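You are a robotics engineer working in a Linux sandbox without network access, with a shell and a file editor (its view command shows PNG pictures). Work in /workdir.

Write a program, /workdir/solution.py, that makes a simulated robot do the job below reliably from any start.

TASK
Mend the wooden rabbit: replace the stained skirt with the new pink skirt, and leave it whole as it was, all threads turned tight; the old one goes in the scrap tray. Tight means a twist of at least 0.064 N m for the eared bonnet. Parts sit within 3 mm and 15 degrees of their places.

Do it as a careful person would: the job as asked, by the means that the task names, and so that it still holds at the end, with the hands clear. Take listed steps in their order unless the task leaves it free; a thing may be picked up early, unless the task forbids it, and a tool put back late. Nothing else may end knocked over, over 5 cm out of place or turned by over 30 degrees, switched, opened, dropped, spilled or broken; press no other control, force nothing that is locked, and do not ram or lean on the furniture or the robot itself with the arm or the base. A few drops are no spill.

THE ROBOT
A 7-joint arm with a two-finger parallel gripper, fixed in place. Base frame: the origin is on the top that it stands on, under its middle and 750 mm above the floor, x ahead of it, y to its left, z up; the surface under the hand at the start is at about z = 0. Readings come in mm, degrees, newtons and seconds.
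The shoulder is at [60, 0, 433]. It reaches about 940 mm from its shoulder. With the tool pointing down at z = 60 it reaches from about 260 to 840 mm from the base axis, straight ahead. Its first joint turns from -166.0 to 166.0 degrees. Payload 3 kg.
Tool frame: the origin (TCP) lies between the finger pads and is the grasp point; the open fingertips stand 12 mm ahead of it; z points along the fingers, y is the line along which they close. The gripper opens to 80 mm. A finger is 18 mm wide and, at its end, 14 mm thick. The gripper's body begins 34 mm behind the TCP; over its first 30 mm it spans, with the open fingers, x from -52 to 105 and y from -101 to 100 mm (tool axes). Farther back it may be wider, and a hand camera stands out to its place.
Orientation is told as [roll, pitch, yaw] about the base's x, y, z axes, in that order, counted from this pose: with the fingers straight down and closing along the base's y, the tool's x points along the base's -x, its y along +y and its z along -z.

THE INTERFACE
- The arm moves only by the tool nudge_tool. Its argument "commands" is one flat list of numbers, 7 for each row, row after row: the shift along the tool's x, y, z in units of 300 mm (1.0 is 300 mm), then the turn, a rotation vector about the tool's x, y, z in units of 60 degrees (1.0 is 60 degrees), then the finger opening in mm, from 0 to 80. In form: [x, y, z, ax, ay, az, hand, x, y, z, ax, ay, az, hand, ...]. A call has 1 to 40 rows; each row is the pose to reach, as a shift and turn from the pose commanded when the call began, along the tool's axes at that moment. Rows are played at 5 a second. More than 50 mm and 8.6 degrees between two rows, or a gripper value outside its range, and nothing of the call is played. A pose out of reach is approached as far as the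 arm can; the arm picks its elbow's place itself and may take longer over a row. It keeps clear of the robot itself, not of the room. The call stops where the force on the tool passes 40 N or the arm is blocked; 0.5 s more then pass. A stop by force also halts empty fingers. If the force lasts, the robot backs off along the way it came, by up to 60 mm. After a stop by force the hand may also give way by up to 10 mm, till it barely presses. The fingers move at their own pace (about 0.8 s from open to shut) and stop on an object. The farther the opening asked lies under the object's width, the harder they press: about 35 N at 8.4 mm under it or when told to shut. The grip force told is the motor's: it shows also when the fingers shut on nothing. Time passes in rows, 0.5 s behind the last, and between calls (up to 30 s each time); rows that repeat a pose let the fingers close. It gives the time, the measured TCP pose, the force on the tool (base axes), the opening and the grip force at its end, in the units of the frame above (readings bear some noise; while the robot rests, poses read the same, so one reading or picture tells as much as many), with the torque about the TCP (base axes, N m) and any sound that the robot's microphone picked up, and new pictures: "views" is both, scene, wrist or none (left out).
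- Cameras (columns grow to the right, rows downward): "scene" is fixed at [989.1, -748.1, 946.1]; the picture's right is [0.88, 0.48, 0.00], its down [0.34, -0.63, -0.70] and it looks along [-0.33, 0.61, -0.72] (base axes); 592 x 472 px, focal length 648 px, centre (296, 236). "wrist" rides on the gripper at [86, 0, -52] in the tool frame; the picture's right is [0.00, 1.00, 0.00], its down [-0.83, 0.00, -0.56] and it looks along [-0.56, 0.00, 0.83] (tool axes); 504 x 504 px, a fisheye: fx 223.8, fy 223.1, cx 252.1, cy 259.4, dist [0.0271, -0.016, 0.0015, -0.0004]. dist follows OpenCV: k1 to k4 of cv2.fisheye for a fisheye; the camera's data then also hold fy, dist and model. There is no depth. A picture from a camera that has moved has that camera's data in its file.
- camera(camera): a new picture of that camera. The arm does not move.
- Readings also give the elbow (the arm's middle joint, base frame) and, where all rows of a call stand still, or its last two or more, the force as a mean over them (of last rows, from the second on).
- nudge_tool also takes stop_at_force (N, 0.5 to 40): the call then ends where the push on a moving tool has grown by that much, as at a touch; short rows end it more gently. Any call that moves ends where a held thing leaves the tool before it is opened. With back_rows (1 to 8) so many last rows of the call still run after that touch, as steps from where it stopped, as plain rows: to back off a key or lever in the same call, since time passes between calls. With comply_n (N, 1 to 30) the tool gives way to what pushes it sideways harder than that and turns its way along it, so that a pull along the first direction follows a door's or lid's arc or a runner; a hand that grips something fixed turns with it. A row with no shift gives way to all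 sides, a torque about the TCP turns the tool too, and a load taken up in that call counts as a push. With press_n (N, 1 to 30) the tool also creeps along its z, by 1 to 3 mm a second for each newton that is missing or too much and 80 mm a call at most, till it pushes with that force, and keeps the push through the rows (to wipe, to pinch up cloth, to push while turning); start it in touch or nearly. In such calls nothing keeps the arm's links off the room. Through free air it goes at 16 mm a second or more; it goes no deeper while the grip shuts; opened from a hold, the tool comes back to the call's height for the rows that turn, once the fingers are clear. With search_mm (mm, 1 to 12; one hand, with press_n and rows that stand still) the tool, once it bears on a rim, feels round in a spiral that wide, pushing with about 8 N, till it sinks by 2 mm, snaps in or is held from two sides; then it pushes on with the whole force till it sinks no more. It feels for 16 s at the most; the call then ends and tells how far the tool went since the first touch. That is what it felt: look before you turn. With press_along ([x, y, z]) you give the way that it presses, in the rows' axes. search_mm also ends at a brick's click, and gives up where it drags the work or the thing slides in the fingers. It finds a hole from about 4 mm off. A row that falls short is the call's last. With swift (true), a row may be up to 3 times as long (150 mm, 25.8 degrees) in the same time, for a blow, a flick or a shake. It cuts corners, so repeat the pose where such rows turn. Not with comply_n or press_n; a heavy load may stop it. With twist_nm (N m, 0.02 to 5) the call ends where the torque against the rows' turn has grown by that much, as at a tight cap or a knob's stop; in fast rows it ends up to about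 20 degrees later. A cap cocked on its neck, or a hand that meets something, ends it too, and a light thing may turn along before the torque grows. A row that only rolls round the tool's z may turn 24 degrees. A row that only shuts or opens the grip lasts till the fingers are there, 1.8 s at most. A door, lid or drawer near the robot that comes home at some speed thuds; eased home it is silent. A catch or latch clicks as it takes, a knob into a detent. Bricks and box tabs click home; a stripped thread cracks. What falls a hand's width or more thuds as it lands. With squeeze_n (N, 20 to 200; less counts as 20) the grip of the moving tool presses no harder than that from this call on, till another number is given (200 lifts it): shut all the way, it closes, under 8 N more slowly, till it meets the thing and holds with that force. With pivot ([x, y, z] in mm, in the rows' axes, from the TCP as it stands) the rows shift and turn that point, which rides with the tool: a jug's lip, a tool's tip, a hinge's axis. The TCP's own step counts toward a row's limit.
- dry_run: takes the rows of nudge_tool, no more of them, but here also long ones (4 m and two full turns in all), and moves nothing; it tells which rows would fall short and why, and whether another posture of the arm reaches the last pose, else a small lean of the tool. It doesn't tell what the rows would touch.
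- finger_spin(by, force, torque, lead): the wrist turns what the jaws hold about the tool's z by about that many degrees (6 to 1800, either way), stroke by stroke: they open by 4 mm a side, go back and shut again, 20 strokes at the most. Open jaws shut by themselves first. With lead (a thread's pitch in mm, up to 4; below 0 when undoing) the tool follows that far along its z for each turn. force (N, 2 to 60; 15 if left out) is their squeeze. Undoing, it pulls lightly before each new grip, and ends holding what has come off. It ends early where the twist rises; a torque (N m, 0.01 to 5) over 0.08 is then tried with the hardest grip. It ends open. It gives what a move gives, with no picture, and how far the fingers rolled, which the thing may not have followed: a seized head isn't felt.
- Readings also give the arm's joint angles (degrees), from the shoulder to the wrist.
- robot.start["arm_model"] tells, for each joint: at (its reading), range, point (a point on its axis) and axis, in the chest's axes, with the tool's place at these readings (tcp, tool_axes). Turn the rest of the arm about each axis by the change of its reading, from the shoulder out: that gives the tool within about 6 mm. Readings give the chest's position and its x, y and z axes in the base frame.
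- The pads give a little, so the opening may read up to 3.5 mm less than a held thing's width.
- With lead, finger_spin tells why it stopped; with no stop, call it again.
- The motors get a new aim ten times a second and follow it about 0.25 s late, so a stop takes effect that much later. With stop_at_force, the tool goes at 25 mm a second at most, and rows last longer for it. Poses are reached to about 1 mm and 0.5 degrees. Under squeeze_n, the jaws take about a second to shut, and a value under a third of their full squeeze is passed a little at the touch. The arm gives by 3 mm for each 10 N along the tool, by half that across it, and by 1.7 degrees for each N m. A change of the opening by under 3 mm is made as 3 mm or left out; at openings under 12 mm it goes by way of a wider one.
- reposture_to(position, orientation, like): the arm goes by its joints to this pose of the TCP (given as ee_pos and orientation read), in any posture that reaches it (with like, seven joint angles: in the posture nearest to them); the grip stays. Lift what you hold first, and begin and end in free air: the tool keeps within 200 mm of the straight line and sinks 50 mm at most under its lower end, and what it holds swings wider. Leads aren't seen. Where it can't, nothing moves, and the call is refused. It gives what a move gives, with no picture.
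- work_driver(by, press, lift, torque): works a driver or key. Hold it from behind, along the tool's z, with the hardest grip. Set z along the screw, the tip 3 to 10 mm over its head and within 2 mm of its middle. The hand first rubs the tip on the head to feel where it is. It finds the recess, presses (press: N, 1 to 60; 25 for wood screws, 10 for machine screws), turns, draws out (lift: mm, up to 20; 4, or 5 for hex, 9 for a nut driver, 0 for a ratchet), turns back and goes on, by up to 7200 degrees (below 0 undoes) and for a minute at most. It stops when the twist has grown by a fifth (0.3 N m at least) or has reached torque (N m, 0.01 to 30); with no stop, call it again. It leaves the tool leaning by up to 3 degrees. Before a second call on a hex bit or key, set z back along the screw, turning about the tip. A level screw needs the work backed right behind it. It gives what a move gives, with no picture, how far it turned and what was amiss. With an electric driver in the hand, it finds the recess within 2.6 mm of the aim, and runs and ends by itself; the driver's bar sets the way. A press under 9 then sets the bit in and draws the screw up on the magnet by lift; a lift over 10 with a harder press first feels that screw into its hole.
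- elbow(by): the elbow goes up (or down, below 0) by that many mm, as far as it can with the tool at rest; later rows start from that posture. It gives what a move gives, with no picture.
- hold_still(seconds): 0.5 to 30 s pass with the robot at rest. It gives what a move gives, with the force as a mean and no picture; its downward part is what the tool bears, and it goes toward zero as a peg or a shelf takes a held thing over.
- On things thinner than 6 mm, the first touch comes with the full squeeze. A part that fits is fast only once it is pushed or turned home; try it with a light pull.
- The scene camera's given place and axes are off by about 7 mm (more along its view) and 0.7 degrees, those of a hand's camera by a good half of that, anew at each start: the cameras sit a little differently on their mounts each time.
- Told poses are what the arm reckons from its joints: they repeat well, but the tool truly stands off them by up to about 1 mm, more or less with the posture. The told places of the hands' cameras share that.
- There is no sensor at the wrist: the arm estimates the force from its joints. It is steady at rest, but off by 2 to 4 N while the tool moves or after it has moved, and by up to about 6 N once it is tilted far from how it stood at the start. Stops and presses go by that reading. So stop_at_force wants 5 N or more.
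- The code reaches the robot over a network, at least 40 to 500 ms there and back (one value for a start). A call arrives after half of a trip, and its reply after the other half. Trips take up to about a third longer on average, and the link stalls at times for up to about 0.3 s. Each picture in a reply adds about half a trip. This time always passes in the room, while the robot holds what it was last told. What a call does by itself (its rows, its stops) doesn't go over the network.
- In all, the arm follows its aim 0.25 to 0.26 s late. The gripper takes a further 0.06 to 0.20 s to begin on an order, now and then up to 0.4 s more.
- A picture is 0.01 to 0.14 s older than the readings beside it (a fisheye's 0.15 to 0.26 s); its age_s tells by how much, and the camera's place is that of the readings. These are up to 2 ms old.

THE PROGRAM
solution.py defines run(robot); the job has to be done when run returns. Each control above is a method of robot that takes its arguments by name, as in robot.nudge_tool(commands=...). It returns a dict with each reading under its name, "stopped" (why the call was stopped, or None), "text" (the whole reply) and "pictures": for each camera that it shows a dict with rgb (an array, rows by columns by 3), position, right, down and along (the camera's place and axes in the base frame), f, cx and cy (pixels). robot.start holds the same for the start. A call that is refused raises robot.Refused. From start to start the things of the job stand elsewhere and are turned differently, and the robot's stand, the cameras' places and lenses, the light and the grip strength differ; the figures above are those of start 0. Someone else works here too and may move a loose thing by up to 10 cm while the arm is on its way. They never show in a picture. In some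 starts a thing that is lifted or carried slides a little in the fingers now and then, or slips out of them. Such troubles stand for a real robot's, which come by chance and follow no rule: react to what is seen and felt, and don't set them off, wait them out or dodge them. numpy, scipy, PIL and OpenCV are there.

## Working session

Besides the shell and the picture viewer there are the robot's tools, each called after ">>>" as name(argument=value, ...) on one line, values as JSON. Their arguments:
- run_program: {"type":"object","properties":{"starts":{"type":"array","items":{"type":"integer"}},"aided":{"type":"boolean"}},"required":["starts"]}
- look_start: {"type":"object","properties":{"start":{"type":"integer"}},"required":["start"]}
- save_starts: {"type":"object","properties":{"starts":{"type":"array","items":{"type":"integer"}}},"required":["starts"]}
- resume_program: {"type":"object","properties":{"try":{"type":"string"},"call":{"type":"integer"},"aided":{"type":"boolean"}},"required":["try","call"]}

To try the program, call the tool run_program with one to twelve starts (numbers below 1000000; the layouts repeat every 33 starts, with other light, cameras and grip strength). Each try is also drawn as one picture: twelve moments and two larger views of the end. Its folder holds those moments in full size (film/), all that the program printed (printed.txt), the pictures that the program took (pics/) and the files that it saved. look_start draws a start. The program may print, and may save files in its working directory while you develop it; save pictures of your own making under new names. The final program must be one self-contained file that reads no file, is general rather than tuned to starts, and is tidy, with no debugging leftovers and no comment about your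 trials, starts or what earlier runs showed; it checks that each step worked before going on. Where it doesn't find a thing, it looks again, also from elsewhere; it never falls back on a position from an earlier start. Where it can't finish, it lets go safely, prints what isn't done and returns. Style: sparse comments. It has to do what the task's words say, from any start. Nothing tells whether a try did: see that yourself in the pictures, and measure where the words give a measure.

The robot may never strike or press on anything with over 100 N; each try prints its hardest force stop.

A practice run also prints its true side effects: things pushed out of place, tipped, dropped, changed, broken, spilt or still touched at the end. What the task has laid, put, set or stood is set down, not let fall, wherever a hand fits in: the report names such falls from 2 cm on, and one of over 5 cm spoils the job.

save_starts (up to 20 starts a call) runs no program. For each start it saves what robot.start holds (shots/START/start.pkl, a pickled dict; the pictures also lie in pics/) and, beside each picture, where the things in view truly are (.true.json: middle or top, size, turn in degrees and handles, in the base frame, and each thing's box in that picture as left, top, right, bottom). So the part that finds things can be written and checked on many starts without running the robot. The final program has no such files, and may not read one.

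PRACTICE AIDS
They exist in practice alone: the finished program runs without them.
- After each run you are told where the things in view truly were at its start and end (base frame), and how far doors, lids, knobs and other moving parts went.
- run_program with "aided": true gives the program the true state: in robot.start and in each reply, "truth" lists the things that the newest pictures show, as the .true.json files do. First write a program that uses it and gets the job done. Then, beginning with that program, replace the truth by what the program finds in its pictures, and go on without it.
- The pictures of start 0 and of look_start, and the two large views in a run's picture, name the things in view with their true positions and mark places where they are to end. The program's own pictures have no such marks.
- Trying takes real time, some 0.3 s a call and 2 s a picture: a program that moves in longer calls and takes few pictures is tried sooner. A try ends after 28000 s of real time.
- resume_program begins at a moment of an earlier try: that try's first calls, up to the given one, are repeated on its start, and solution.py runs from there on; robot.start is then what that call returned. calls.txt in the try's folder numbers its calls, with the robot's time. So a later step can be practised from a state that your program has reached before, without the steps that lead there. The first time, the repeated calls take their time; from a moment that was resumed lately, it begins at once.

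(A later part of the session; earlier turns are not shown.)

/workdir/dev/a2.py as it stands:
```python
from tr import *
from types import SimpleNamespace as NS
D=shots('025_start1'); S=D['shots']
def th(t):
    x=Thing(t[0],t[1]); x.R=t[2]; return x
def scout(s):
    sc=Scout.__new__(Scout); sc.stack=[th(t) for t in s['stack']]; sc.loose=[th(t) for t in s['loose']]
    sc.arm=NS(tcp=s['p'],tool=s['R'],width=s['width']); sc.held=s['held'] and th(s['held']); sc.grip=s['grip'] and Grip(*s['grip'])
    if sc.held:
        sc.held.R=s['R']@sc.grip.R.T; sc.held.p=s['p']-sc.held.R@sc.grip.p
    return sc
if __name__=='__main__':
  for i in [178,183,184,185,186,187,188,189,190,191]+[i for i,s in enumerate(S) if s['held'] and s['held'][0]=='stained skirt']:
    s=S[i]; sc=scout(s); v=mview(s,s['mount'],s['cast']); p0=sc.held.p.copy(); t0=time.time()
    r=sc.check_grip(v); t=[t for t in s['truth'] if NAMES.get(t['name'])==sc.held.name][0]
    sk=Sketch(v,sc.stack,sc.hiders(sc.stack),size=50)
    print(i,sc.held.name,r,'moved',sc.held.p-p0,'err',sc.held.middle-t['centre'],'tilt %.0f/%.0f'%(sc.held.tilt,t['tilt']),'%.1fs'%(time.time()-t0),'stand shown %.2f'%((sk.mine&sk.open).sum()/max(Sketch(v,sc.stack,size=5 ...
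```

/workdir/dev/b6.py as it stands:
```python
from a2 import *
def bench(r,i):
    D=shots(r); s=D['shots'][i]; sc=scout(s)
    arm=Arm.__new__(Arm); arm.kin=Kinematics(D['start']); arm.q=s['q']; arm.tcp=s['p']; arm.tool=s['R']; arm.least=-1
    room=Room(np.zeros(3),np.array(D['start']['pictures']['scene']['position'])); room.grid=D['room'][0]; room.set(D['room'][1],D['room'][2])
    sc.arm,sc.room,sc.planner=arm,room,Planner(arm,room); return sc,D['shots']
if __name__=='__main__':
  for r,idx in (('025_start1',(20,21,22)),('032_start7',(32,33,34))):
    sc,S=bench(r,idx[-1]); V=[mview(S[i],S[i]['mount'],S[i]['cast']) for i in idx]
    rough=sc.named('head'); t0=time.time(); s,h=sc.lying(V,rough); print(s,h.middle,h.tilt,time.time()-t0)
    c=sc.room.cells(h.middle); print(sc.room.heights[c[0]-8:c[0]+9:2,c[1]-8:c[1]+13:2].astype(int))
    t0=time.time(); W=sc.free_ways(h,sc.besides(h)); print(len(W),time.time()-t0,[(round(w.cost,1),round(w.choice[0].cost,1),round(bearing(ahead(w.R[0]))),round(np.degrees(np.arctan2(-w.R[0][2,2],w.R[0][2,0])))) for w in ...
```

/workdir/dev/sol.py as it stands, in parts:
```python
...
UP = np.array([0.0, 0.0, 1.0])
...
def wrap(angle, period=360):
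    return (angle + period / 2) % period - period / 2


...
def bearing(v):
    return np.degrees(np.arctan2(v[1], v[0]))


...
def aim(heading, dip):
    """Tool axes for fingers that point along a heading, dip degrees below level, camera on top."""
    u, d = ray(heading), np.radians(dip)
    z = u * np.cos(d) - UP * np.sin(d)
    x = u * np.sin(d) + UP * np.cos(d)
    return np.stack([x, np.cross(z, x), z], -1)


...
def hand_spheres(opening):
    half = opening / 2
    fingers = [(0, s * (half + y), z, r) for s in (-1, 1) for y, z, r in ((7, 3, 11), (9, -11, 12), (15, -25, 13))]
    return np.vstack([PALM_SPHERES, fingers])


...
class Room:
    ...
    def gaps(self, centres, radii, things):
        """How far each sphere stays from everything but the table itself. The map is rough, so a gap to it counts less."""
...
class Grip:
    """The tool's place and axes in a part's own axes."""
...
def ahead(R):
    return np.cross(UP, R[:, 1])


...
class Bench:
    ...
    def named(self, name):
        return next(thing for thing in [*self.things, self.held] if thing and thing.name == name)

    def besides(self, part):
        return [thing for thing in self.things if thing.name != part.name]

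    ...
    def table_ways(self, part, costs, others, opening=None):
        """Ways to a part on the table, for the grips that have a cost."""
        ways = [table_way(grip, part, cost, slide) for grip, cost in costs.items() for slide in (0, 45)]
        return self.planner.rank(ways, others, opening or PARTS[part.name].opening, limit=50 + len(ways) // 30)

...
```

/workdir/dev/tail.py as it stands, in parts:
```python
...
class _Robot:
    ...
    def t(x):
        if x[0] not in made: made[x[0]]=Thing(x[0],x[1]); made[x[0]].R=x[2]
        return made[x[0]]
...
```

```bash
cd /workdir; cat src/17_fit*; cat dev/map.py; cat dev/d8.py; cat dev/lg.sh dev/seq.sh
```

```text
# ---------------------------------------------------------------- matching shapes to pictures

MOUNT_PLAY = np.array([4, 4, 4, 0.5, 0.5, 0.5])


def hit(solid, origin, rays):
    """How far each ray goes to a solid x² + y² <= a + bz + cz², low <= z <= high."""
    _, centre, axes, (a, b, c), (low, high) = solid
    inverse = np.linalg.inv(axes)
    (ox, oy, oz), (dx, dy, dz) = inverse @ (origin - centre), inverse @ rays.T
    A, B = dx * dx + dy * dy - c * dz * dz, ox * dx + oy * dy - (c * oz + b / 2) * dz
    C = ox * ox + oy * oy - a - b * oz - c * oz * oz
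    with np.errstate(invalid="ignore", divide="ignore"):
        side, cap = (-B - np.sqrt(B * B - A * C)) / A, (np.where(dz < 0, high, low) - oz) / dz
        z = oz + side * dz
        depth = np.where((A * cap + 2 * B) * cap + C <= 0, cap, np.where((z >= low) & (z <= high), side, np.inf))
    return np.where(depth > 0, depth, np.inf)


class Sketch:
    """How the things should look in a view; `others` and the robot's slab only hide them."""

    def __init__(self, view, things, others=(), size=170):
        corners = view.project(np.vstack([thing.cage() for thing in things]))
        low, high = np.maximum(corners.min(0) - 5, 0), np.minimum(corners.max(0) + 5, view.rgb.shape[1::-1])
        high = np.maximum(high, low + 5)
        self.step = np.sqrt(np.prod(high - low)) / size
        self.pixels = np.stack(np.meshgrid(*(np.arange(a, b, self.step) for a, b in zip(low, high))), -1)
        self.view, self.rays, self.middle = view, view.rays(self.pixels), things[0].middle
        self.depth = np.full(self.rays.shape[:2], np.inf)
        self.colour, self.owner = np.full((2, *self.depth.shape), -1)
        for i, thing in enumerate([*things, *others]):
            sight = thing.middle - view.origin
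            near = self.rays @ sight > np.sqrt(max(sight @ sight - thing.reach ** 2, 0))
            if near.any():
                origin, rays = (view.origin - thing.p) @ thing.R, self.rays[near] @ thing.R
                depths = np.array([hit(solid, origin, rays) for solid in thing.shape])
                front = depths.min(0) < self.depth[near]
                near[near] = front
                self.depth[near], self.owner[near] = depths.min(0)[front], i
                self.colour[near] = np.array([solid[0] for solid in thing.shape])[depths.argmin(0)[front]]
            if thing is things[-1]:
                self.whole = (self.owner >= 0).sum()
        faces = (SLAB[0] + np.outer((-1, 1), SLAB[1]) - view.origin) / (self.rays[..., None, :] + 1e-9)
        enter, leave = faces.min(-2).max(-1), faces.max(-2).min(-1)
        slab = (enter > 0) & (enter < np.minimum(leave, self.depth))
        self.depth[slab], self.owner[slab], self.colour[slab] = enter[slab], len(things), -1
        self.open = lookup(view.open, self.pixels) > 0.99
        self.mine = (self.owner >= 0) & (self.owner < len(things))

    def patches(self):
        """Sample points for each colour of the things, and for the table round them."""
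        reach = np.linalg.norm(self.middle - self.view.origin) / self.view.focal[0] * self.step
        rim = (self.owner < 0) & (ndimage.distance_transform_edt(~self.mine) * reach < 9)
        depth = np.where(rim, self.view.origin[2] / np.maximum(-self.rays[..., 2], 0.1), self.depth)
        for colour in TONES:
            patch = rim if colour == TABLE else self.mine & (self.colour == colour)
            if patch.sum() > 4:
                points = self.view.origin + self.rays[patch] * depth[patch][:, None]
                yield colour, np.sqrt(len(points)), points[::len(points) // 70 + 1]

    def outline(self):
        """Points where a colour ends: their places, outward normals in the picture, and owners."""
        found, cross = [], cv2.getStructuringElement(cv2.MORPH_CROSS, (3, 3))
        for colour in np.unique(self.colour[self.mine]):
            patch = (self.colour == colour) & self.mine
            beside = cv2.erode(np.where(self.colour == colour, 1e6, np.minimum(self.depth, 1e5)), cross)
            edge = patch & (beside < 1e6) & (beside > self.depth - 1.5) & self.open
            slope = np.gradient(cv2.GaussianBlur(patch.astype(np.float32), (0, 0), 1.5))
            normal = -unit(np.stack(slope[::-1], -1)[edge])
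            pixels = self.pixels[edge] + normal * np.abs(normal).max(1, keepdims=True) * self.step / 2
            places = self.view.origin + self.view.rays(pixels) * self.depth[edge][:, None]
            found.append((places, normal, self.owner[edge]))
        return [np.concatenate(column) for column in zip(*found)] or [np.zeros((0, 3)), np.zeros((0, 2)), np.zeros(0, int)]


def nearest_edges(view, pixels, normals, window):
    """For each pixel, how far along its normal the picture has an edge, and how clear that is."""
    steps = np.arange(-window - 1, window + 1.01, 0.5)
    lines = pixels[:, None] + steps[:, None] * normals[:, None]
    profile = sum(lookup(view.contrast, lines + s * normals[:, None, ::-1] * (1, -1), cv2.INTER_CUBIC) for s in (-1, 0, 1)) / 3
    slope = np.linalg.norm(profile[:, 2:] - profile[:, :-2], axis=-1)
    before, middle, after = slope[:, :-2], slope[:, 1:-1], slope[:, 2:]
    peaks = middle * (middle >= before) * (middle > after)
    best = np.arange(len(pixels)), (peaks * np.exp(-(steps[2:-2] / window) ** 2)).argmax(1)
    fine = (after[best] - before[best]) / np.maximum(4 * (2 * middle[best] - before[best] - after[best]), 1e-6)
    return steps[2:-2][best[1]] + np.clip(fine, -0.25, 0.25), np.clip(peaks[best] / 12 - 0.2, 0, 1)


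def fit(views, groups, play, others=(), mount=None, windows=(5, 3, 2), frame=np.eye(3)):
    """Moves each group of things, as one body, until its outline lies on the edges in the views.

    `play` is how freely a group may shift and turn along the frame's axes. A given camera mount is corrected too.
    Tells for each group which share of its outline was found."""
    things = [thing for group in groups for thing in group]
    member = np.repeat(np.arange(len(groups)), [len(group) for group in groups])
    spread = np.r_[np.tile(play, len(groups)), MOUNT_PLAY * (mount is not None)].reshape(-1, 6)
    free, total = spread > 0, np.zeros_like(spread)
    for window in windows:
        pivots = np.array([group[0].middle for group in groups])
        marks = []
        for view in views:
            for i, group in enumerate(groups):
                places, normals, _ = Sketch(view, group, [*others, *(t for t, k in zip(things, member) if k != i)]).outline()
                if len(places):
                    pixels = view.project(places)
                    offsets, weights = nearest_edges(view, pixels, normals, window)
                    marks.append((view, i, places - pivots[i], normals, (pixels * normals).sum(1) + offsets, weights))
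        if not marks:
            return np.zeros(len(groups))

        def misses(x):
            change = np.zeros_like(spread)
            change[free] = x * spread[free]
            change[:-1] = (change[:-1].reshape(-1, 3) @ frame.T).reshape(-1, 6)
            return change, [
                (view.project(arms @ turn(change[i, 3:]).T + pivots[i] + change[i, :3], change[-1]) * normals).sum(1) - goal
                for view, i, arms, normals, goal, _ in marks]

        weights = np.concatenate([mark[-1] for mark in marks])
        x = np.zeros(free.sum())
        errors = np.concatenate(misses(x)[1])
        J = np.stack([np.concatenate(misses(0.01 * e)[1]) - errors for e in np.eye(len(x))], 1) / 0.01
        for scale in np.array([1, 0.5, 0.25, 0.2, 0.2]) * window:
            Jw = J.T * weights / (1 + ((errors + J @ x) / scale) ** 2) ** 2 / 4
            x = -np.linalg.solve(Jw @ J + np.eye(len(x)), Jw @ errors + total[free])
        total[free] += x
        change, errors = misses(x)
        for thing, i in zip(things, member):
            thing.shift(change[i, :3], turn(change[i, 3:]), pivots[i])
        if mount is not None:
            mount += change[-1]
            for view in views:
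                view.remount(mount)
    hits = [[(np.abs(e) < 1) & (mark[-1] > 0.2) for e, mark in zip(errors, marks) if mark[1] == i] for i in range(len(groups))]
    return np.array([np.concatenate(h).mean() if h else 0 for h in hits])


def resemblance(views, group, others=(), shifts=np.zeros((1, 3)), rim=True, bulk=0):
    """How well the colours in the views agree with the group, for each shift of it; 0 to 1.

    With `bulk`, any colour but the table's counts that much for the group."""
    score, seen, full = np.zeros(len(shifts)), np.zeros(len(shifts)), 1e-6
    for view in views:
        patches = [patch for patch in Sketch(view, group, others, size=55).patches() if rim or patch[0] != TABLE]
        for colour, weight, points in patches:
            image = view.likeness(colour)
            if bulk and colour != TABLE:
                image = (1 - bulk) * image + bulk * (1 - view.likeness(TABLE))
            values, visible = view.sample(image, points + shifts[:, None])
            weight = weight / sum(patch[1] for patch in patches)
            score += weight * (values * visible).mean(1)
            seen += weight * visible.mean(1)
            full += weight
    return score / np.maximum(seen, 0.5 * min(full, 1) + 1e-6)


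def square(half, step):
    side = np.arange(-half, half + step / 2, step)
    return np.stack(np.meshgrid(side, side, [0.0], indexing="ij"), -1)[:, :, 0]


def sightings(views, thing, colour, centre, reach, count):
    """The places where the table shows most of one of the thing's colours."""
    grid = square(reach, 5) + at(centre, min(thing.height / 3, 15) if thing.name != "stand" else 5)
    values, seen = np.moveaxis([view.sample(view.likeness(colour), grid) for view in views], 1, 0)
    share = (values * seen).sum(0) / np.maximum(seen.sum(0), 0.6 * len(views))
    share = ndimage.gaussian_filter(share, thing.radius / 12) - 0.5 * ndimage.gaussian_filter(share, thing.radius / 4)
    peaks = (share == ndimage.maximum_filter(share, 9)) & (share > 0.02)
    return [at(p, thing.p[2]) for p in grid[peaks][np.argsort(-share[peaks])[:count]]]


def search(views, group, centre, reach, others=(), count=6):
    """Moves an upright group to where it is most like the views; tells how like."""
    lead = group[0]

    def trial(p, spin, half, step):
        moved = [thing.copy().shift(at(p - lead.p, 0), turn(spin * UP), lead.p) for thing in group]
        shifts = square(half, step).reshape(-1, 3)
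        scores = resemblance(views, moved, others, shifts)
        return scores.max(), tuple(moved[0].p + shifts[scores.argmax()]), spin

    spins = range(0, 180, 15) if lead.name == "tray" else [0] if lead.name in ROUND else range(0, 360, 20)
    rough = range(0, 180, 45) if lead.name == "tray" else [0]
    trials = [trial(p, spin, 24, 4) for p in sightings(views, lead, lead.colours[0], centre, reach, count) for spin in rough]
    if not trials:
        return 0
    score, p, spin = max(trial(np.array(max(trials)[1]), spin, 12, 2) for spin in spins)
    by, pivot = at(p - lead.p, 0), lead.p
    for thing in group:
        thing.shift(by, turn(spin * UP), pivot)
    return score


def attitudes(part, tilts, step):
    """Axes for a part that leans by one of the tilts, in every direction and with every side down."""
    for tilt in tilts:
        level = tilt in (0, 180)
        rolls = [0] if level or part.name in ROUND else range(0, 360, 180 if part.name == "bonnet" else step)
        headings = [0] if level and part.name in ROUND else range(0, 360, step // (1 + (len(rolls) < 3)))
        for heading, roll in product(headings, rolls):
            yield Rotation.from_euler("ZYZ", (heading, tilt, roll), degrees=True).as_matrix()


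def likest(views, part, places, axes, others, half, step):
    """The part resting near each of the places with each of the axes; the one most like the views first."""
    shifts, trials = square(half, step).reshape(-1, 3), []
    for place, R in product(places, axes):
        trial = part.resting(place, R)
        scores = resemblance(views, [trial], others, shifts, bulk=0.5)
        trials.append((scores.max(), trial.shift(shifts[scores.argmax()])))
    return [trial for _, trial in sorted(trials, key=lambda pair: -pair[0])]


def head_attitudes(views, middle, count=5):
    """Axes for a head at this middle, with scores, by where its dark bore and eyes and its muzzle show."""
    axes = Rotation.random(30000, random_state=0).as_matrix()
    scores = np.zeros(len(axes))
    for view in views:
        light, scale = view.tone[..., 2], view.focal[0] / np.linalg.norm(middle - view.origin)
        dark = np.clip((cv2.GaussianBlur(light, (0, 0), 6 * scale) - cv2.GaussianBlur(light, (0, 0), 1.5 * scale)) / 0.4, 0, 1)
        for mark in np.array([(0, 0, -20), (0, 0, 20), (19.5, 10, 8), (19.5, -10, 8)]):
            points = middle + axes @ mark
            values, seen = view.sample(dark, points[None])
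            front = (unit(points - middle) * unit(view.origin - points)).sum(1)
            scores += seen[0] * np.clip(4 * front - 1.2, 0, 1) * (values[0] - 0.3)
        grey = np.maximum(view.likeness(GREY), view.likeness(WHITE)) - view.likeness(TABLE)
        for mark in np.array([(27, 4, -4), (27, -4, -4), (26, 0, -8), (27, 0, 0)]):
            values, seen = view.sample(grey, (middle + axes @ mark)[None])
            scores += 0.2 * seen[0] * values[0] * (np.linalg.norm(np.cross(axes @ mark, unit(middle - view.origin)), axis=1) > 24)
    for _ in range(count):
        best = scores.argmax()
        yield scores[best], axes[best]
        scores[(axes * axes[best]).sum((1, 2)) > 2.6] = -np.inf
from b6 import *
def draw(r,i,px=560,q=None,half=450):
    sc,S=bench(r,i); room=sc.room; c=room.grid[100,100]
    H=room.heights; im=np.zeros(H.shape+(3,),np.uint8); im[:]=(60,60,60); im[room.inland>0]=(90,140,190)
    im[H>0]=np.clip(np.dstack([H*0+40,H*0+40,100+H*0.6])[H>0],0,255)
    k=px/H.shape[0]; im=cv2.resize(im,(px,px),interpolation=cv2.INTER_NEAREST)
    P=lambda p:(int(((p[1]-room.grid[0,0,1])/5+.5)*k),int(((p[0]-room.grid[0,0,0])/5+.5)*k))
    for t in sc.things:
        cv2.circle(im,P(t.middle),int(t.radius/5*k),(255,255,255),1); cv2.putText(im,t.name[:4],P(t.middle),0,0.35,(255,255,0),1)
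    for t in S[i]['truth'] or []:
        if 'centre' in t: cv2.circle(im,P(t['centre']),2,(0,255,0),-1)
    cv2.circle(im,P((0,0)),int(125/5*k),(200,200,200),1)
    if q is not None:
        C,R=sc.arm.kin.spheres(np.array([q],float),76)
        for c,rad in zip(C[0],R):
            if c[2]-rad<130: cv2.circle(im,P(c),int(rad/5*k),(0,255,255),1)
    return im[::-1,::-1].copy()
if __name__=='__main__':
    out(np.hstack([draw('034_start8',55,q=[40,34,-34,139,70,58,0])]),'m')
from map import *
def hd(w): return round(float(w.cost),1),round(bearing(ahead(w.R[0]))),round(np.degrees(np.arctan2(-w.R[0][2,2],w.R[0][2,0])))
def dry(r,i=10):
    sc,S=bench(r,i); sc.held=None; o=[]
    while len(sc.stack)>=6 and i<12 and len(S[i+1]['stack'])==6 and r[:3]>='036' and i<11: i+=1; sc,S=bench(r,i)
    if len(sc.stack)<6: sc,S=bench(r,8)
    if len(sc.stack)<6: print(r,'no stack'); return
    p=sc.named('pink skirt')
    for k in range(4):
        if sc.pink_ways(): break
        F=sc.free_ways(p,sc.besides(p))
        if not F:
            Dg=sc.drag_ways(p,sc.besides(p))
            if not Dg: o.append('EARLY STUCK'); break
            o.append('drag %.0f %s'%(Dg[0].cost,Dg[0].choice[1].p[:2].astype(int))); sc.adopt([p],[Dg[0].choice[1]]); continue
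        sc.loose.remove(p); sc.held=p; Rg=sc.regrip_ways(p,F[0].choice[0]); o.append('free %.0f regrip %s'%(F[0].cost,'%.0f %s'%(Rg[0].cost,Rg[0].choice[1].p[:2].astype(int)) if Rg else 'NONE'))
        Rg=Rg or sc.parking_ways(p,F[0].choice[0]); sc.adopt([p],[stood_up(Rg[0].choice[1])]); sc.loose.append(p); sc.held=None
    while len(sc.stack)>2:
        part=sc.stack[-1]; rod=sc.rod_ways(part)
        if not rod: print(r,'NO ROD WAY',part.name); return
        rod=rod[0]; sc.stack.pop(); sc.held=part
        P=sc.parking_ways(part,rod.choice[0],*sc.reserve(part))
        if not P: print(r,'NO PARK',part.name); return
        o.append('%s %.0f/%.0f%s'%(part.name[:3],rod.cost,P[0].cost,P[0].choice[1].p[:2].astype(int) if V else ''))
        sc.adopt([part],[stood_up(P[0].choice[1])]); sc.loose.append(part); sc.held=None
    st=sc.stack[1]; rod=sc.rod_ways(st); sc.stack.pop(); sc.held=st; T=sc.tray_ways(st,rod[0].choice[0]); o.append('old %.0f/%s |'%(rod[0].cost,'%.0f'%T[0].cost if T else 'NONE'))
    sc.held=None; sc.adopt([st],[Thing(st.name,at(sc.named('tray').p,4))]); sc.loose.append(st)
    for n in ORDER:
        p=sc.named(n)
        for k in range(4):
            W=sc.fit_ways(p,sc.besides(p),sc.onward_ways(p))
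            if W and W[0].cost<22: o.append('%s %.0f'%(n[:3],W[0].cost)); break
            F=sc.free_ways(p,sc.besides(p))
            if not F:
                Dg=sc.drag_ways(p,sc.besides(p))
                if not Dg: o.append(n+' STUCK'); break
                o.append('drag %.0f'%Dg[0].cost); sc.adopt([p],[Dg[0].choice[1]]); continue
            sc.loose.remove(p); sc.held=p; Rg=sc.regrip_ways(p,F[0].choice[0]); o.append('free %.0f regrip %s'%(F[0].cost,'%.0f'%Rg[0].cost if Rg else 'NONE'))
            Rg=Rg or sc.parking_ways(p,F[0].choice[0]); sc.adopt([p],[stood_up(Rg[0].choice[1])]); sc.loose.append(p); sc.held=None
        sc.loose.remove(p); sc.stack.append(Thing(n,at(sc.stand.p,PARTS[n].seat),sc.stand.facing))
    print(r,*o,flush=True)
V=len(sys.argv)<5
for r in sys.argv[1:]: dry(r)
#!/bin/bash
# lg.sh run t0 t1 [all]: the log between two times
awk -v a=$2 -v b=$3 '$1>=a && $1<=b' /workdir/runs/$1/log.txt | if [ -z "$4" ]; then grep -v "^ *[0-9]* *#[0-9]* \(nudge\|repos\|picture\)\|step at"; else cat; fi | sed 's/  */ /g; s/\[ /[/g; s/ \]/]/g' | cut -c1-150 | head -${N:-50}
#!/bin/bash
for r in "$@"; do echo "== $r"; grep -E "^ *[0-9]+ [A-Z]" /workdir/runs/$r/log.txt | sed 's/  */ /g; s/ cpu.*//; s/held //; s/Trouble(.//; s/TROUBLE in/!!/; s/the force on the tool passed its limit/FORCE/; s/ (the read.*//; s/stained skirt/old/; s/pink skirt/pink/' | grep -v "THREAD\|RECOVER" | cut -c1-48 | tr '\n' ';' | cut -c1-${N:-1100}; echo; done
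```

```bash
cd /workdir; N=70 dev/lg.sh 039_start15 170 260 all | cut -c1-220
```

```text
 170 #80 picture 25
 173 #81 repos 0 [389.1, 182.8, 226.4] F [2.7, -2.8, 2.1] Tz -0.13 w 80.0 [48 6 -18 143 -1 55 -10] 
 175 #82 repos 0 [137.5, 318.8, 212.2] F [1.9, -1.2, 2.0] Tz 0.02 w 80.0 [68 4 6 149 8 56 8] 
 175 went way 33 of 152 cost -5.6 heading -120 dip 60 dq [-4 0 3 0 0 0 0]
 177 #84 picture 26
 177 step at call 84
 177 FETCH pink skirt cpu 59
 177 DRAG pink skirt cpu 62
 187 #85 repos 0 [145.8, 228.0, 149.9] F [1.9, -0.7, 3.7] Tz 0.0 w 80.0 [50 8 20 162 -10 42 2] 
 187 went way 0 of 12 cost 3.7 heading -102 dip 59 dq [-1 0 1 0 0 0 0]
 189 #86 nudge 1 [145.8, 228.0, 149.8] F [1.9, -0.7, 3.7] Tz 0.0 w 60.1 [50 8 20 162 -10 42 2] 
 190 #88 picture 27
 190 locate 1.31 0s pink skirt at [145 224 0] err [-0.6 -0.5 0.] f -112 df 106 tilt 0/0
 192 #89 nudge 1 [145.8, 228.0, 149.8] F [2.2, -0.2, 5.0] Tz -0.02 w 60.1 [50 8 20 162 -10 42 2] 
 194 #90 nudge 9 f7 [145.6, 227.5, 108.5] F [-0.3, -1.8, 1.8] Tz 0.22 w 60.1 [51 18 16 160 -18 35 7] 
 196 #92 picture 28
 196 locate 1.12 0s pink skirt at [145 224 0] err [-0.8 -0.7 0.] f -112 df 106 tilt 0/0
 198 #93 nudge 1 [145.7, 227.5, 108.6] F [-0.3, -1.8, 1.8] Tz 0.22 w 60.1 [51 18 16 160 -18 35 7] 
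 201 #94 nudge 11 f7 [145.9, 227.7, 56.6] F [0.9, -2.6, 5.9] Tz -0.1 w 60.1 [55 30 10 155 -25 28 13] 
 202 #95 nudge 1 f7 [146.2, 227.3, 53.3] F [2.6, -1.1, 3.3] Tz -0.07 w 60.1 [55 31 10 155 -26 28 13] 
 204 #96 nudge 1 [146.3, 227.8, 54.1] F [0.5, -1.4, 5.0] Tz -0.03 w 38.6 [55 30 10 155 -26 28 13] 
 206 #97 nudge 12 f12 [158.3, 235.2, 54.8] F [0.3, 0.1, 2.8] Tz -0.1 w 16.4 [58 30 8 153 -31 30 10] stopped in row 5: FSTOP
 208 #98 nudge 9 f12 [195.9, 258.2, 51.9] F [-1.0, -3.4, 2.8] Tz 0.23 w 0.0 [62 32 3 149 -46 32 3] 
 210 #99 nudge 1 [196.0, 258.3, 51.9] F [-1.0, -3.4, 2.7] Tz 0.22 w 60.5 [62 32 3 149 -46 32 3] 
 212 #100 nudge 6 f7 [195.9, 258.1, 78.7] F [-1.2, -3.1, 1.4] Tz 0.04 w 60.5 [60 26 5 151 -43 35 0] 
 213 #101 nudge 3 [195.8, 258.3, 148.5] F [0.6, -2.7, 2.0] Tz 0.12 w 60.5 [57 11 11 156 -33 42 -10] 
 213 step at call 101
 213 FIND pink skirt cpu 63
 216 #102 repos 0 [87.0, 304.0, 340.5] F [2.4, -1.6, 4.0] Tz -0.14 w 60.5 [70 -17 16 148 2 78 -7] 
 216 went way 155 of 448 cost -3.7 heading -90 dip 60 dq [-2 0 2 0 0 0 -1]
 217 #104 picture 29
 221 #105 repos 0 [440.0, 114.6, 321.2] F [-0.1, 0.7, 3.4] Tz -0.05 w 60.5 [22 0 -14 135 21 75 26] 
 221 went way 96 of 448 cost -5.8 heading 150 dip 55 dq [6 0 -6 0 0 0 0]
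 222 #107 picture 30
 225 #108 repos 0 [327.6, 329.3, 336.0] F [-0.2, 0.4, 1.5] Tz -0.01 w 60.5 [40 6 6 124 9 84 13] 
 225 went way 28 of 448 cost -5.3 heading -150 dip 55 dq [-3 0 3 0 0 0 0]
 226 #110 picture 31
 226 locate 1.42 0s stand at [268 188 0] err [-0.9 -0.3 0.] f -38 df -0 tilt 0/0
 231 #111 repos 0 [242.8, 352.3, 132.9] F [1.3, -2.5, 4.1] Tz -0.02 w 60.5 [44 29 17 130 -8 58 8] 
 231 went way 30 of 81 cost -3.6 heading -120 dip 55 dq [0 0 0 0 0 0 0]
 233 #113 picture 32
 239 #114 repos 0 [301.8, 350.1, 194.1] F [-0.1, -1.0, 2.8] Tz 0.15 w 60.5 [-24 42 76 145 -76 54 -148] 
 241 #115 repos 0 [156.4, 273.0, 141.7] F [2.5, -4.5, 4.9] Tz -0.17 w 60.5 [-19 47 73 158 -74 57 -147] 
 241 went way 42 of 81 cost -3.0 heading 90 dip 105 dq [0 1 0 0 0 1 0]
 242 #117 picture 33
 244 #118 repos 0 [156.9, 273.2, 141.8] F [2.5, -4.5, 4.9] Tz -0.17 w 60.5 [-19 47 73 158 -74 57 -147] 
 244 went way 42 of 81 cost -1.6 heading 90 dip 105 dq [0 1 0 0 0 1 0]
 245 #120 picture 34
 247 #121 repos 0 [156.8, 273.2, 141.8] F [2.5, -4.4, 4.9] Tz -0.17 w 60.5 [-19 47 73 158 -74 57 -147] 
 247 went way 42 of 81 cost -1.6 heading 90 dip 105 dq [0 1 0 0 0 1 0]
 248 #123 picture 35
 248 lying 1.55 6s pink skirt at [155 202 0] err [-0.7 0.3 0.] f -93 df 99 tilt 0/0
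 248 step at call 123
 248 FETCH pink skirt cpu 73
 248 DRAG pink skirt cpu 79
 248 no ways
 248 TROUBLE in drag Trouble('the arm finds no clear way')
 248 TROUBLE in fetch Trouble('the arm finds no clear way')
 248 step at call 123
 248 RECOVER cpu 79
```

```bash
cd /workdir; grep -l "DRAG" runs/*/log.txt; for f in $(grep -l "DRAG" runs/*/log.txt); do echo == $f; grep -A16 "DRAG" $f | grep -E "went way|f12|nudge 1 .* w [0-4][0-9]?\.|no ways" | sed 's/  */ /g' | cut -c1-150 | head -8; done
```

```text
runs/036_start15/log.txt
runs/039_start15/log.txt
== runs/036_start15/log.txt
 64 no ways
 75 no ways
 82 no ways
 88 no ways
 102 went way 0 of 12 cost 7.3 heading 52 dip 90 dq [ 0 0 1 0 -2 0 2]
 103 #46 nudge 1 [231.6, 140.2, 216.9] F [0.9, -3.6, 4.3] Tz 0.0 w 49.9 [-45 13 95 160 147 -25 28] 
 106 #49 nudge 1 [231.7, 140.0, 216.8] F [1.4, -2.9, 4.3] Tz 0.02 w 49.9 [-44 14 94 159 147 -25 28] 
 580 went way 0 of 30 cost 5.2 heading -105 dip 65 dq [0 0 0 0 0 0 0]
== runs/039_start15/log.txt
 187 went way 0 of 12 cost 3.7 heading -102 dip 59 dq [-1 0 1 0 0 0 0]
 204 #96 nudge 1 [146.3, 227.8, 54.1] F [0.5, -1.4, 5.0] Tz -0.03 w 38.6 [ 55 30 10 155 -26 28 13] 
 206 #97 nudge 12 f12 [158.3, 235.2, 54.8] F [0.3, 0.1, 2.8] Tz -0.1 w 16.4 [ 58 30 8 153 -31 30 10] stopped in row 5: FSTOP
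 208 #98 nudge 9 f12 [195.9, 258.2, 51.9] F [-1.0, -3.4, 2.8] Tz 0.23 w 0.0 [ 62 32 3 149 -46 32 3] 
 248 no ways
 268 no ways
 276 no ways
 300 went way 0 of 12 cost 7.8 heading 52 dip 90 dq [ 0 0 0 0 1 0 -1]
```

```bash
cd /workdir/dev; cat b6.py | head -40; cat pic.py; python pic.py 039s15:27 039s15:28 039s15:32 039s15:33 039s15:35:m 2>&1 | tail -3
```

```text
from a2 import *
def bench(r,i):
    D=shots(r); s=D['shots'][i]; sc=scout(s)
    arm=Arm.__new__(Arm); arm.kin=Kinematics(D['start']); arm.q=s['q']; arm.tcp=s['p']; arm.tool=s['R']; arm.least=-1
    room=Room(np.zeros(3),np.array(D['start']['pictures']['scene']['position'])); room.grid=D['room'][0]; room.set(D['room'][1],D['room'][2])
    sc.arm,sc.room,sc.planner=arm,room,Planner(arm,room); return sc,D['shots']
if __name__=='__main__':
  for r,idx in (('025_start1',(20,21,22)),('032_start7',(32,33,34))):
    sc,S=bench(r,idx[-1]); V=[mview(S[i],S[i]['mount'],S[i]['cast']) for i in idx]
    rough=sc.named('head'); t0=time.time(); s,h=sc.lying(V,rough); print(s,h.middle,h.tilt,time.time()-t0)
    c=sc.room.cells(h.middle); print(sc.room.heights[c[0]-8:c[0]+9:2,c[1]-8:c[1]+13:2].astype(int))
    t0=time.time(); W=sc.free_ways(h,sc.besides(h)); print(len(W),time.time()-t0,[(round(w.cost,1),round(w.choice[0].cost,1),round(bearing(ahead(w.R[0]))),round(np.degrees(np.arctan2(-w.R[0][2,2],w.R[0][2,0])))) for w in W[:4]])
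from map import *
def pic(r,i,px=504): return cv2.resize(shots(r)['shots'][i]['pictures']['wrist']['rgb'][...,::-1],(px,px))
if __name__=='__main__':
    ims=[]
    for a in sys.argv[1:]:
        r,i=a.split(':')[:2]; r=r.replace('s','_start'); S=shots(r)['shots']
        ims.append(draw(r,int(i),px=504,q=S[int(i)]['q']) if a.endswith(':m') else pic(r,int(i)))
    while len(ims)>3 and len(ims)%3: ims.append(0*ims[0])
    out(np.vstack([np.hstack(ims[i:i+3]) for i in range(0,len(ims),3)]),'m')
```

View /workdir/view/m.png

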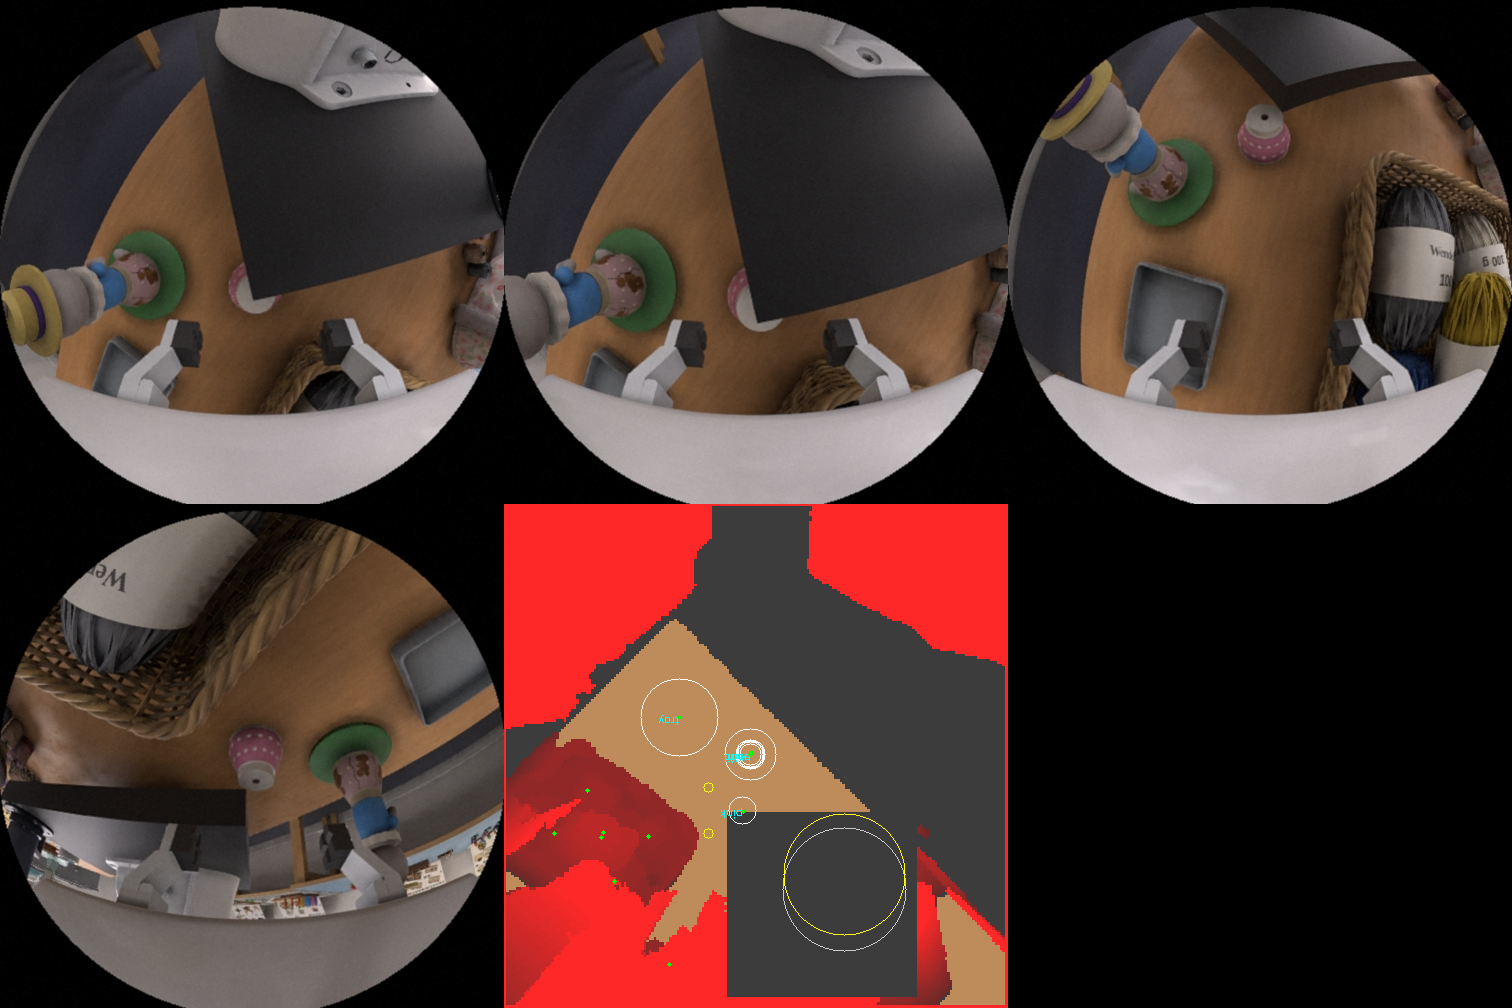

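```bash
cd /workdir/dev; cat > d13.py <<'E'
from map import *
sc,S=bench('039_start15',26); p=sc.named('pink skirt'); print(p.p,[(t.name,t.p.round()) for t in sc.things])
for label,others in (('whole',sc.besides(p)),('to bodice',[t for t in sc.besides(p) if t.name not in('bonnet','head','collar')]),('bare',[sc.stand,sc.named('tray')])):
  for past in (0,3,6):
    for op in (50,):
        G={}
        for side in range(0,360,3):
            for dip in (25,33,40,48,54,59,65,75,90,116):
                R=aim(side,dip); corner=12*R[:,2]-9*R[:,0]*np.sign(90-dip)
                G[Grip(40*UP+past*ahead(R)-corner,R)]=0
        W=sc.table_ways(p,G,others,op)
        print(label,'past',past,'op',op,len(W),[(round(float(w.cost),1),round(bearing(ahead(w.R[0]))),round(np.degrees(np.arctan2(-w.R[0][2,2],w.R[0][2,0]))),w.choice[2]) for w in W[:5]])
E
python d13.py
```

```text
[144.89 224.88   0.  ] [('stand', array([268., 188.,   0.])), ('stained skirt', array([268., 188.,  22.])), ('bodice', array([268., 188.,  72.])), ('collar', array([268., 188., 110.])), ('head', array([268., 188., 120.])), ('bonnet', array([268., 188., 161.])), ('pink skirt', array([145., 225.,   0.])), ('tray', array([343., 329.,  -0.]))]
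whole past 0 op 50 0 []
whole past 3 op 50 0 []
whole past 6 op 50 0 []
to bodice past 0 op 50 0 []
to bodice past 3 op 50 0 []
to bodice past 6 op 50 0 []
bare past 0 op 50 0 []
bare past 3 op 50 0 []
bare past 6 op 50 0 []
```

```bash
cd /workdir/dev; cat > d13.py <<'E'
from map import *
sc,S=bench('039_start15',26); p=sc.named('pink skirt')
for label,others in (('whole',sc.besides(p)),('bare',[sc.stand,sc.named('tray')])):
  for past in (0,4):
    for op in (50,60,76):
        res=[]; H=hand_spheres(op)
        for side in range(0,360,3):
            for dip in (15,20,25,33,40,48,54,59,65,75,90,116):
                R=aim(side,dip); corner=12*R[:,2]-9*R[:,0]*np.sign(90-dip)
                tcp=p.p+40*UP+past*ahead(R)-corner
                g=sc.room.gaps(tcp+H[:,:3]@R.T,H[:,3],others); res.append((round(g.min(),1),wrap(side),dip,tuple(H[g.argmin()].round().astype(int).tolist())))
        res.sort(reverse=True); print(label,past,op,*[(float(a),b,c,d) for a,b,c,d in res[:3]])
E
python d13.py; grep -n "slab\|SLAB" -r /workdir/dev/*.py | head; ls /workdir/runs/039_start15 /workdir/runs/039_start15/film | head -30
```

```text
whole 0 50 (3.7, -102.0, 59, (0, 34, -11, 12)) (3.0, -102.0, 54, (0, 55, -54, 24)) (2.5, -105.0, 59, (0, -82, -54, 24))
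whole 0 60 (4.7, -102.0, 59, (0, 39, -11, 12)) (3.0, -102.0, 54, (0, 55, -54, 24)) (2.8, -99.0, 59, (0, 39, -11, 12))
whole 0 76 (6.1, -102.0, 59, (0, -82, -54, 24)) (4.0, -99.0, 59, (0, 47, -11, 12)) (3.0, -102.0, 54, (0, 55, -54, 24))
whole 4 50 (2.5, -105.0, 54, (0, 55, -54, 24)) (2.1, -102.0, 54, (0, 34, -11, 12)) (0.6, -99.0, 48, (-41, 0, -76, 17))
whole 4 60 (3.1, -102.0, 54, (0, 39, -11, 12)) (2.5, -105.0, 54, (0, 55, -54, 24)) (1.2, -99.0, 54, (0, 39, -11, 12))
whole 4 76 (4.6, -102.0, 54, (0, 47, -11, 12)) (2.5, -102.0, 59, (0, 47, -11, 12)) (2.5, -105.0, 54, (0, 55, -54, 24))
bare 0 50 (6.2, 177.0, 33, (0, -32, 3, 11)) (6.0, 177.0, 25, (-5, -27, -88, 27)) (5.7, 174.0, 25, (-41, 0, -57, 17))
bare 0 60 (6.2, 177.0, 33, (0, -37, 3, 11)) (6.0, 177.0, 25, (-5, -27, -88, 27)) (5.7, 174.0, 25, (-41, 0, -57, 17))
bare 0 76 (6.3, -102.0, 59, (0, 47, -11, 12)) (6.1, 177.0, 33, (0, -45, 3, 11)) (6.0, 177.0, 25, (-5, -27, -88, 27))
bare 4 50 (6.2, 177.0, 25, (0, -32, 3, 11)) (5.3, 174.0, 25, (0, -34, -11, 12)) (4.8, -180.0, 33, (0, -34, -11, 12))
bare 4 60 (6.2, 177.0, 25, (0, -37, 3, 11)) (4.9, 174.0, 25, (0, -39, -11, 12)) (4.8, -180.0, 33, (0, -39, -11, 12))
bare 4 76 (6.1, 177.0, 25, (0, -45, 3, 11)) (4.8, -180.0, 33, (0, -47, -11, 12)) (4.6, -102.0, 54, (0, 47, -11, 12))
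/workdir/dev/d10.py:9:        slab=(np.linalg.norm(np.maximum(np.abs(C-SLAB[0])-SLAB[1],0),axis=-1)-hand[:,3]).min()
/workdir/dev/d10.py:12:        row.append('%4d:%3.0f %3.0f %3.0f'%(h,slab,rab,cl))
/workdir/dev/p1.py:22:    slab=(np.abs(room.grid-SLAB[0])<SLAB[1]+15)[...,:2].all(-1); H[slab]=0
/workdir/dev/p1.py:23:    room.set(H,B&~slab)
/workdir/dev/p7.py:9:    a,c=SLAB; cv2.rectangle(im,P(a-c),P(a+c),(255,255,0),1); cv2.circle(im,P((0,0)),int(FOOT*k/5),(255,255,0),1)
/workdir/dev/sol.py:16:# The robot's own stand: a slab (middle, half sizes) on a round foot, and a mast (place, radius).
/workdir/dev/sol.py:17:SLAB, FOOT, MAST = (np.array([-30, 45, 85]), np.array([171, 176, 16])), 125, (np.array([-170, 172]), 45)
/workdir/dev/sol.py:390:    """How the things should look in a view; `others` and the robot's slab only hide them."""
/workdir/dev/sol.py:413:        faces = (SLAB[0] + np.outer((-1, 1), SLAB[1]) - view.origin) / (self.rays[..., None, :] + 1e-9)
/workdir/dev/sol.py:415:        slab = (enter > 0) & (enter < np.minimum(leave, self.depth))
/workdir/runs/039_start15:
calls.txt
film
film.png
log.txt
pics
printed.txt
shots.pkl
solution.py

/workdir/runs/039_start15/film:
00_0s.png
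01_21s.png
02_60s.png
03_87s.png
04_126s.png
05_187s.png
06_245s.png
07_308s.png
08_382s.png
09_471s.png
10_620s.png
11_736s.png
```

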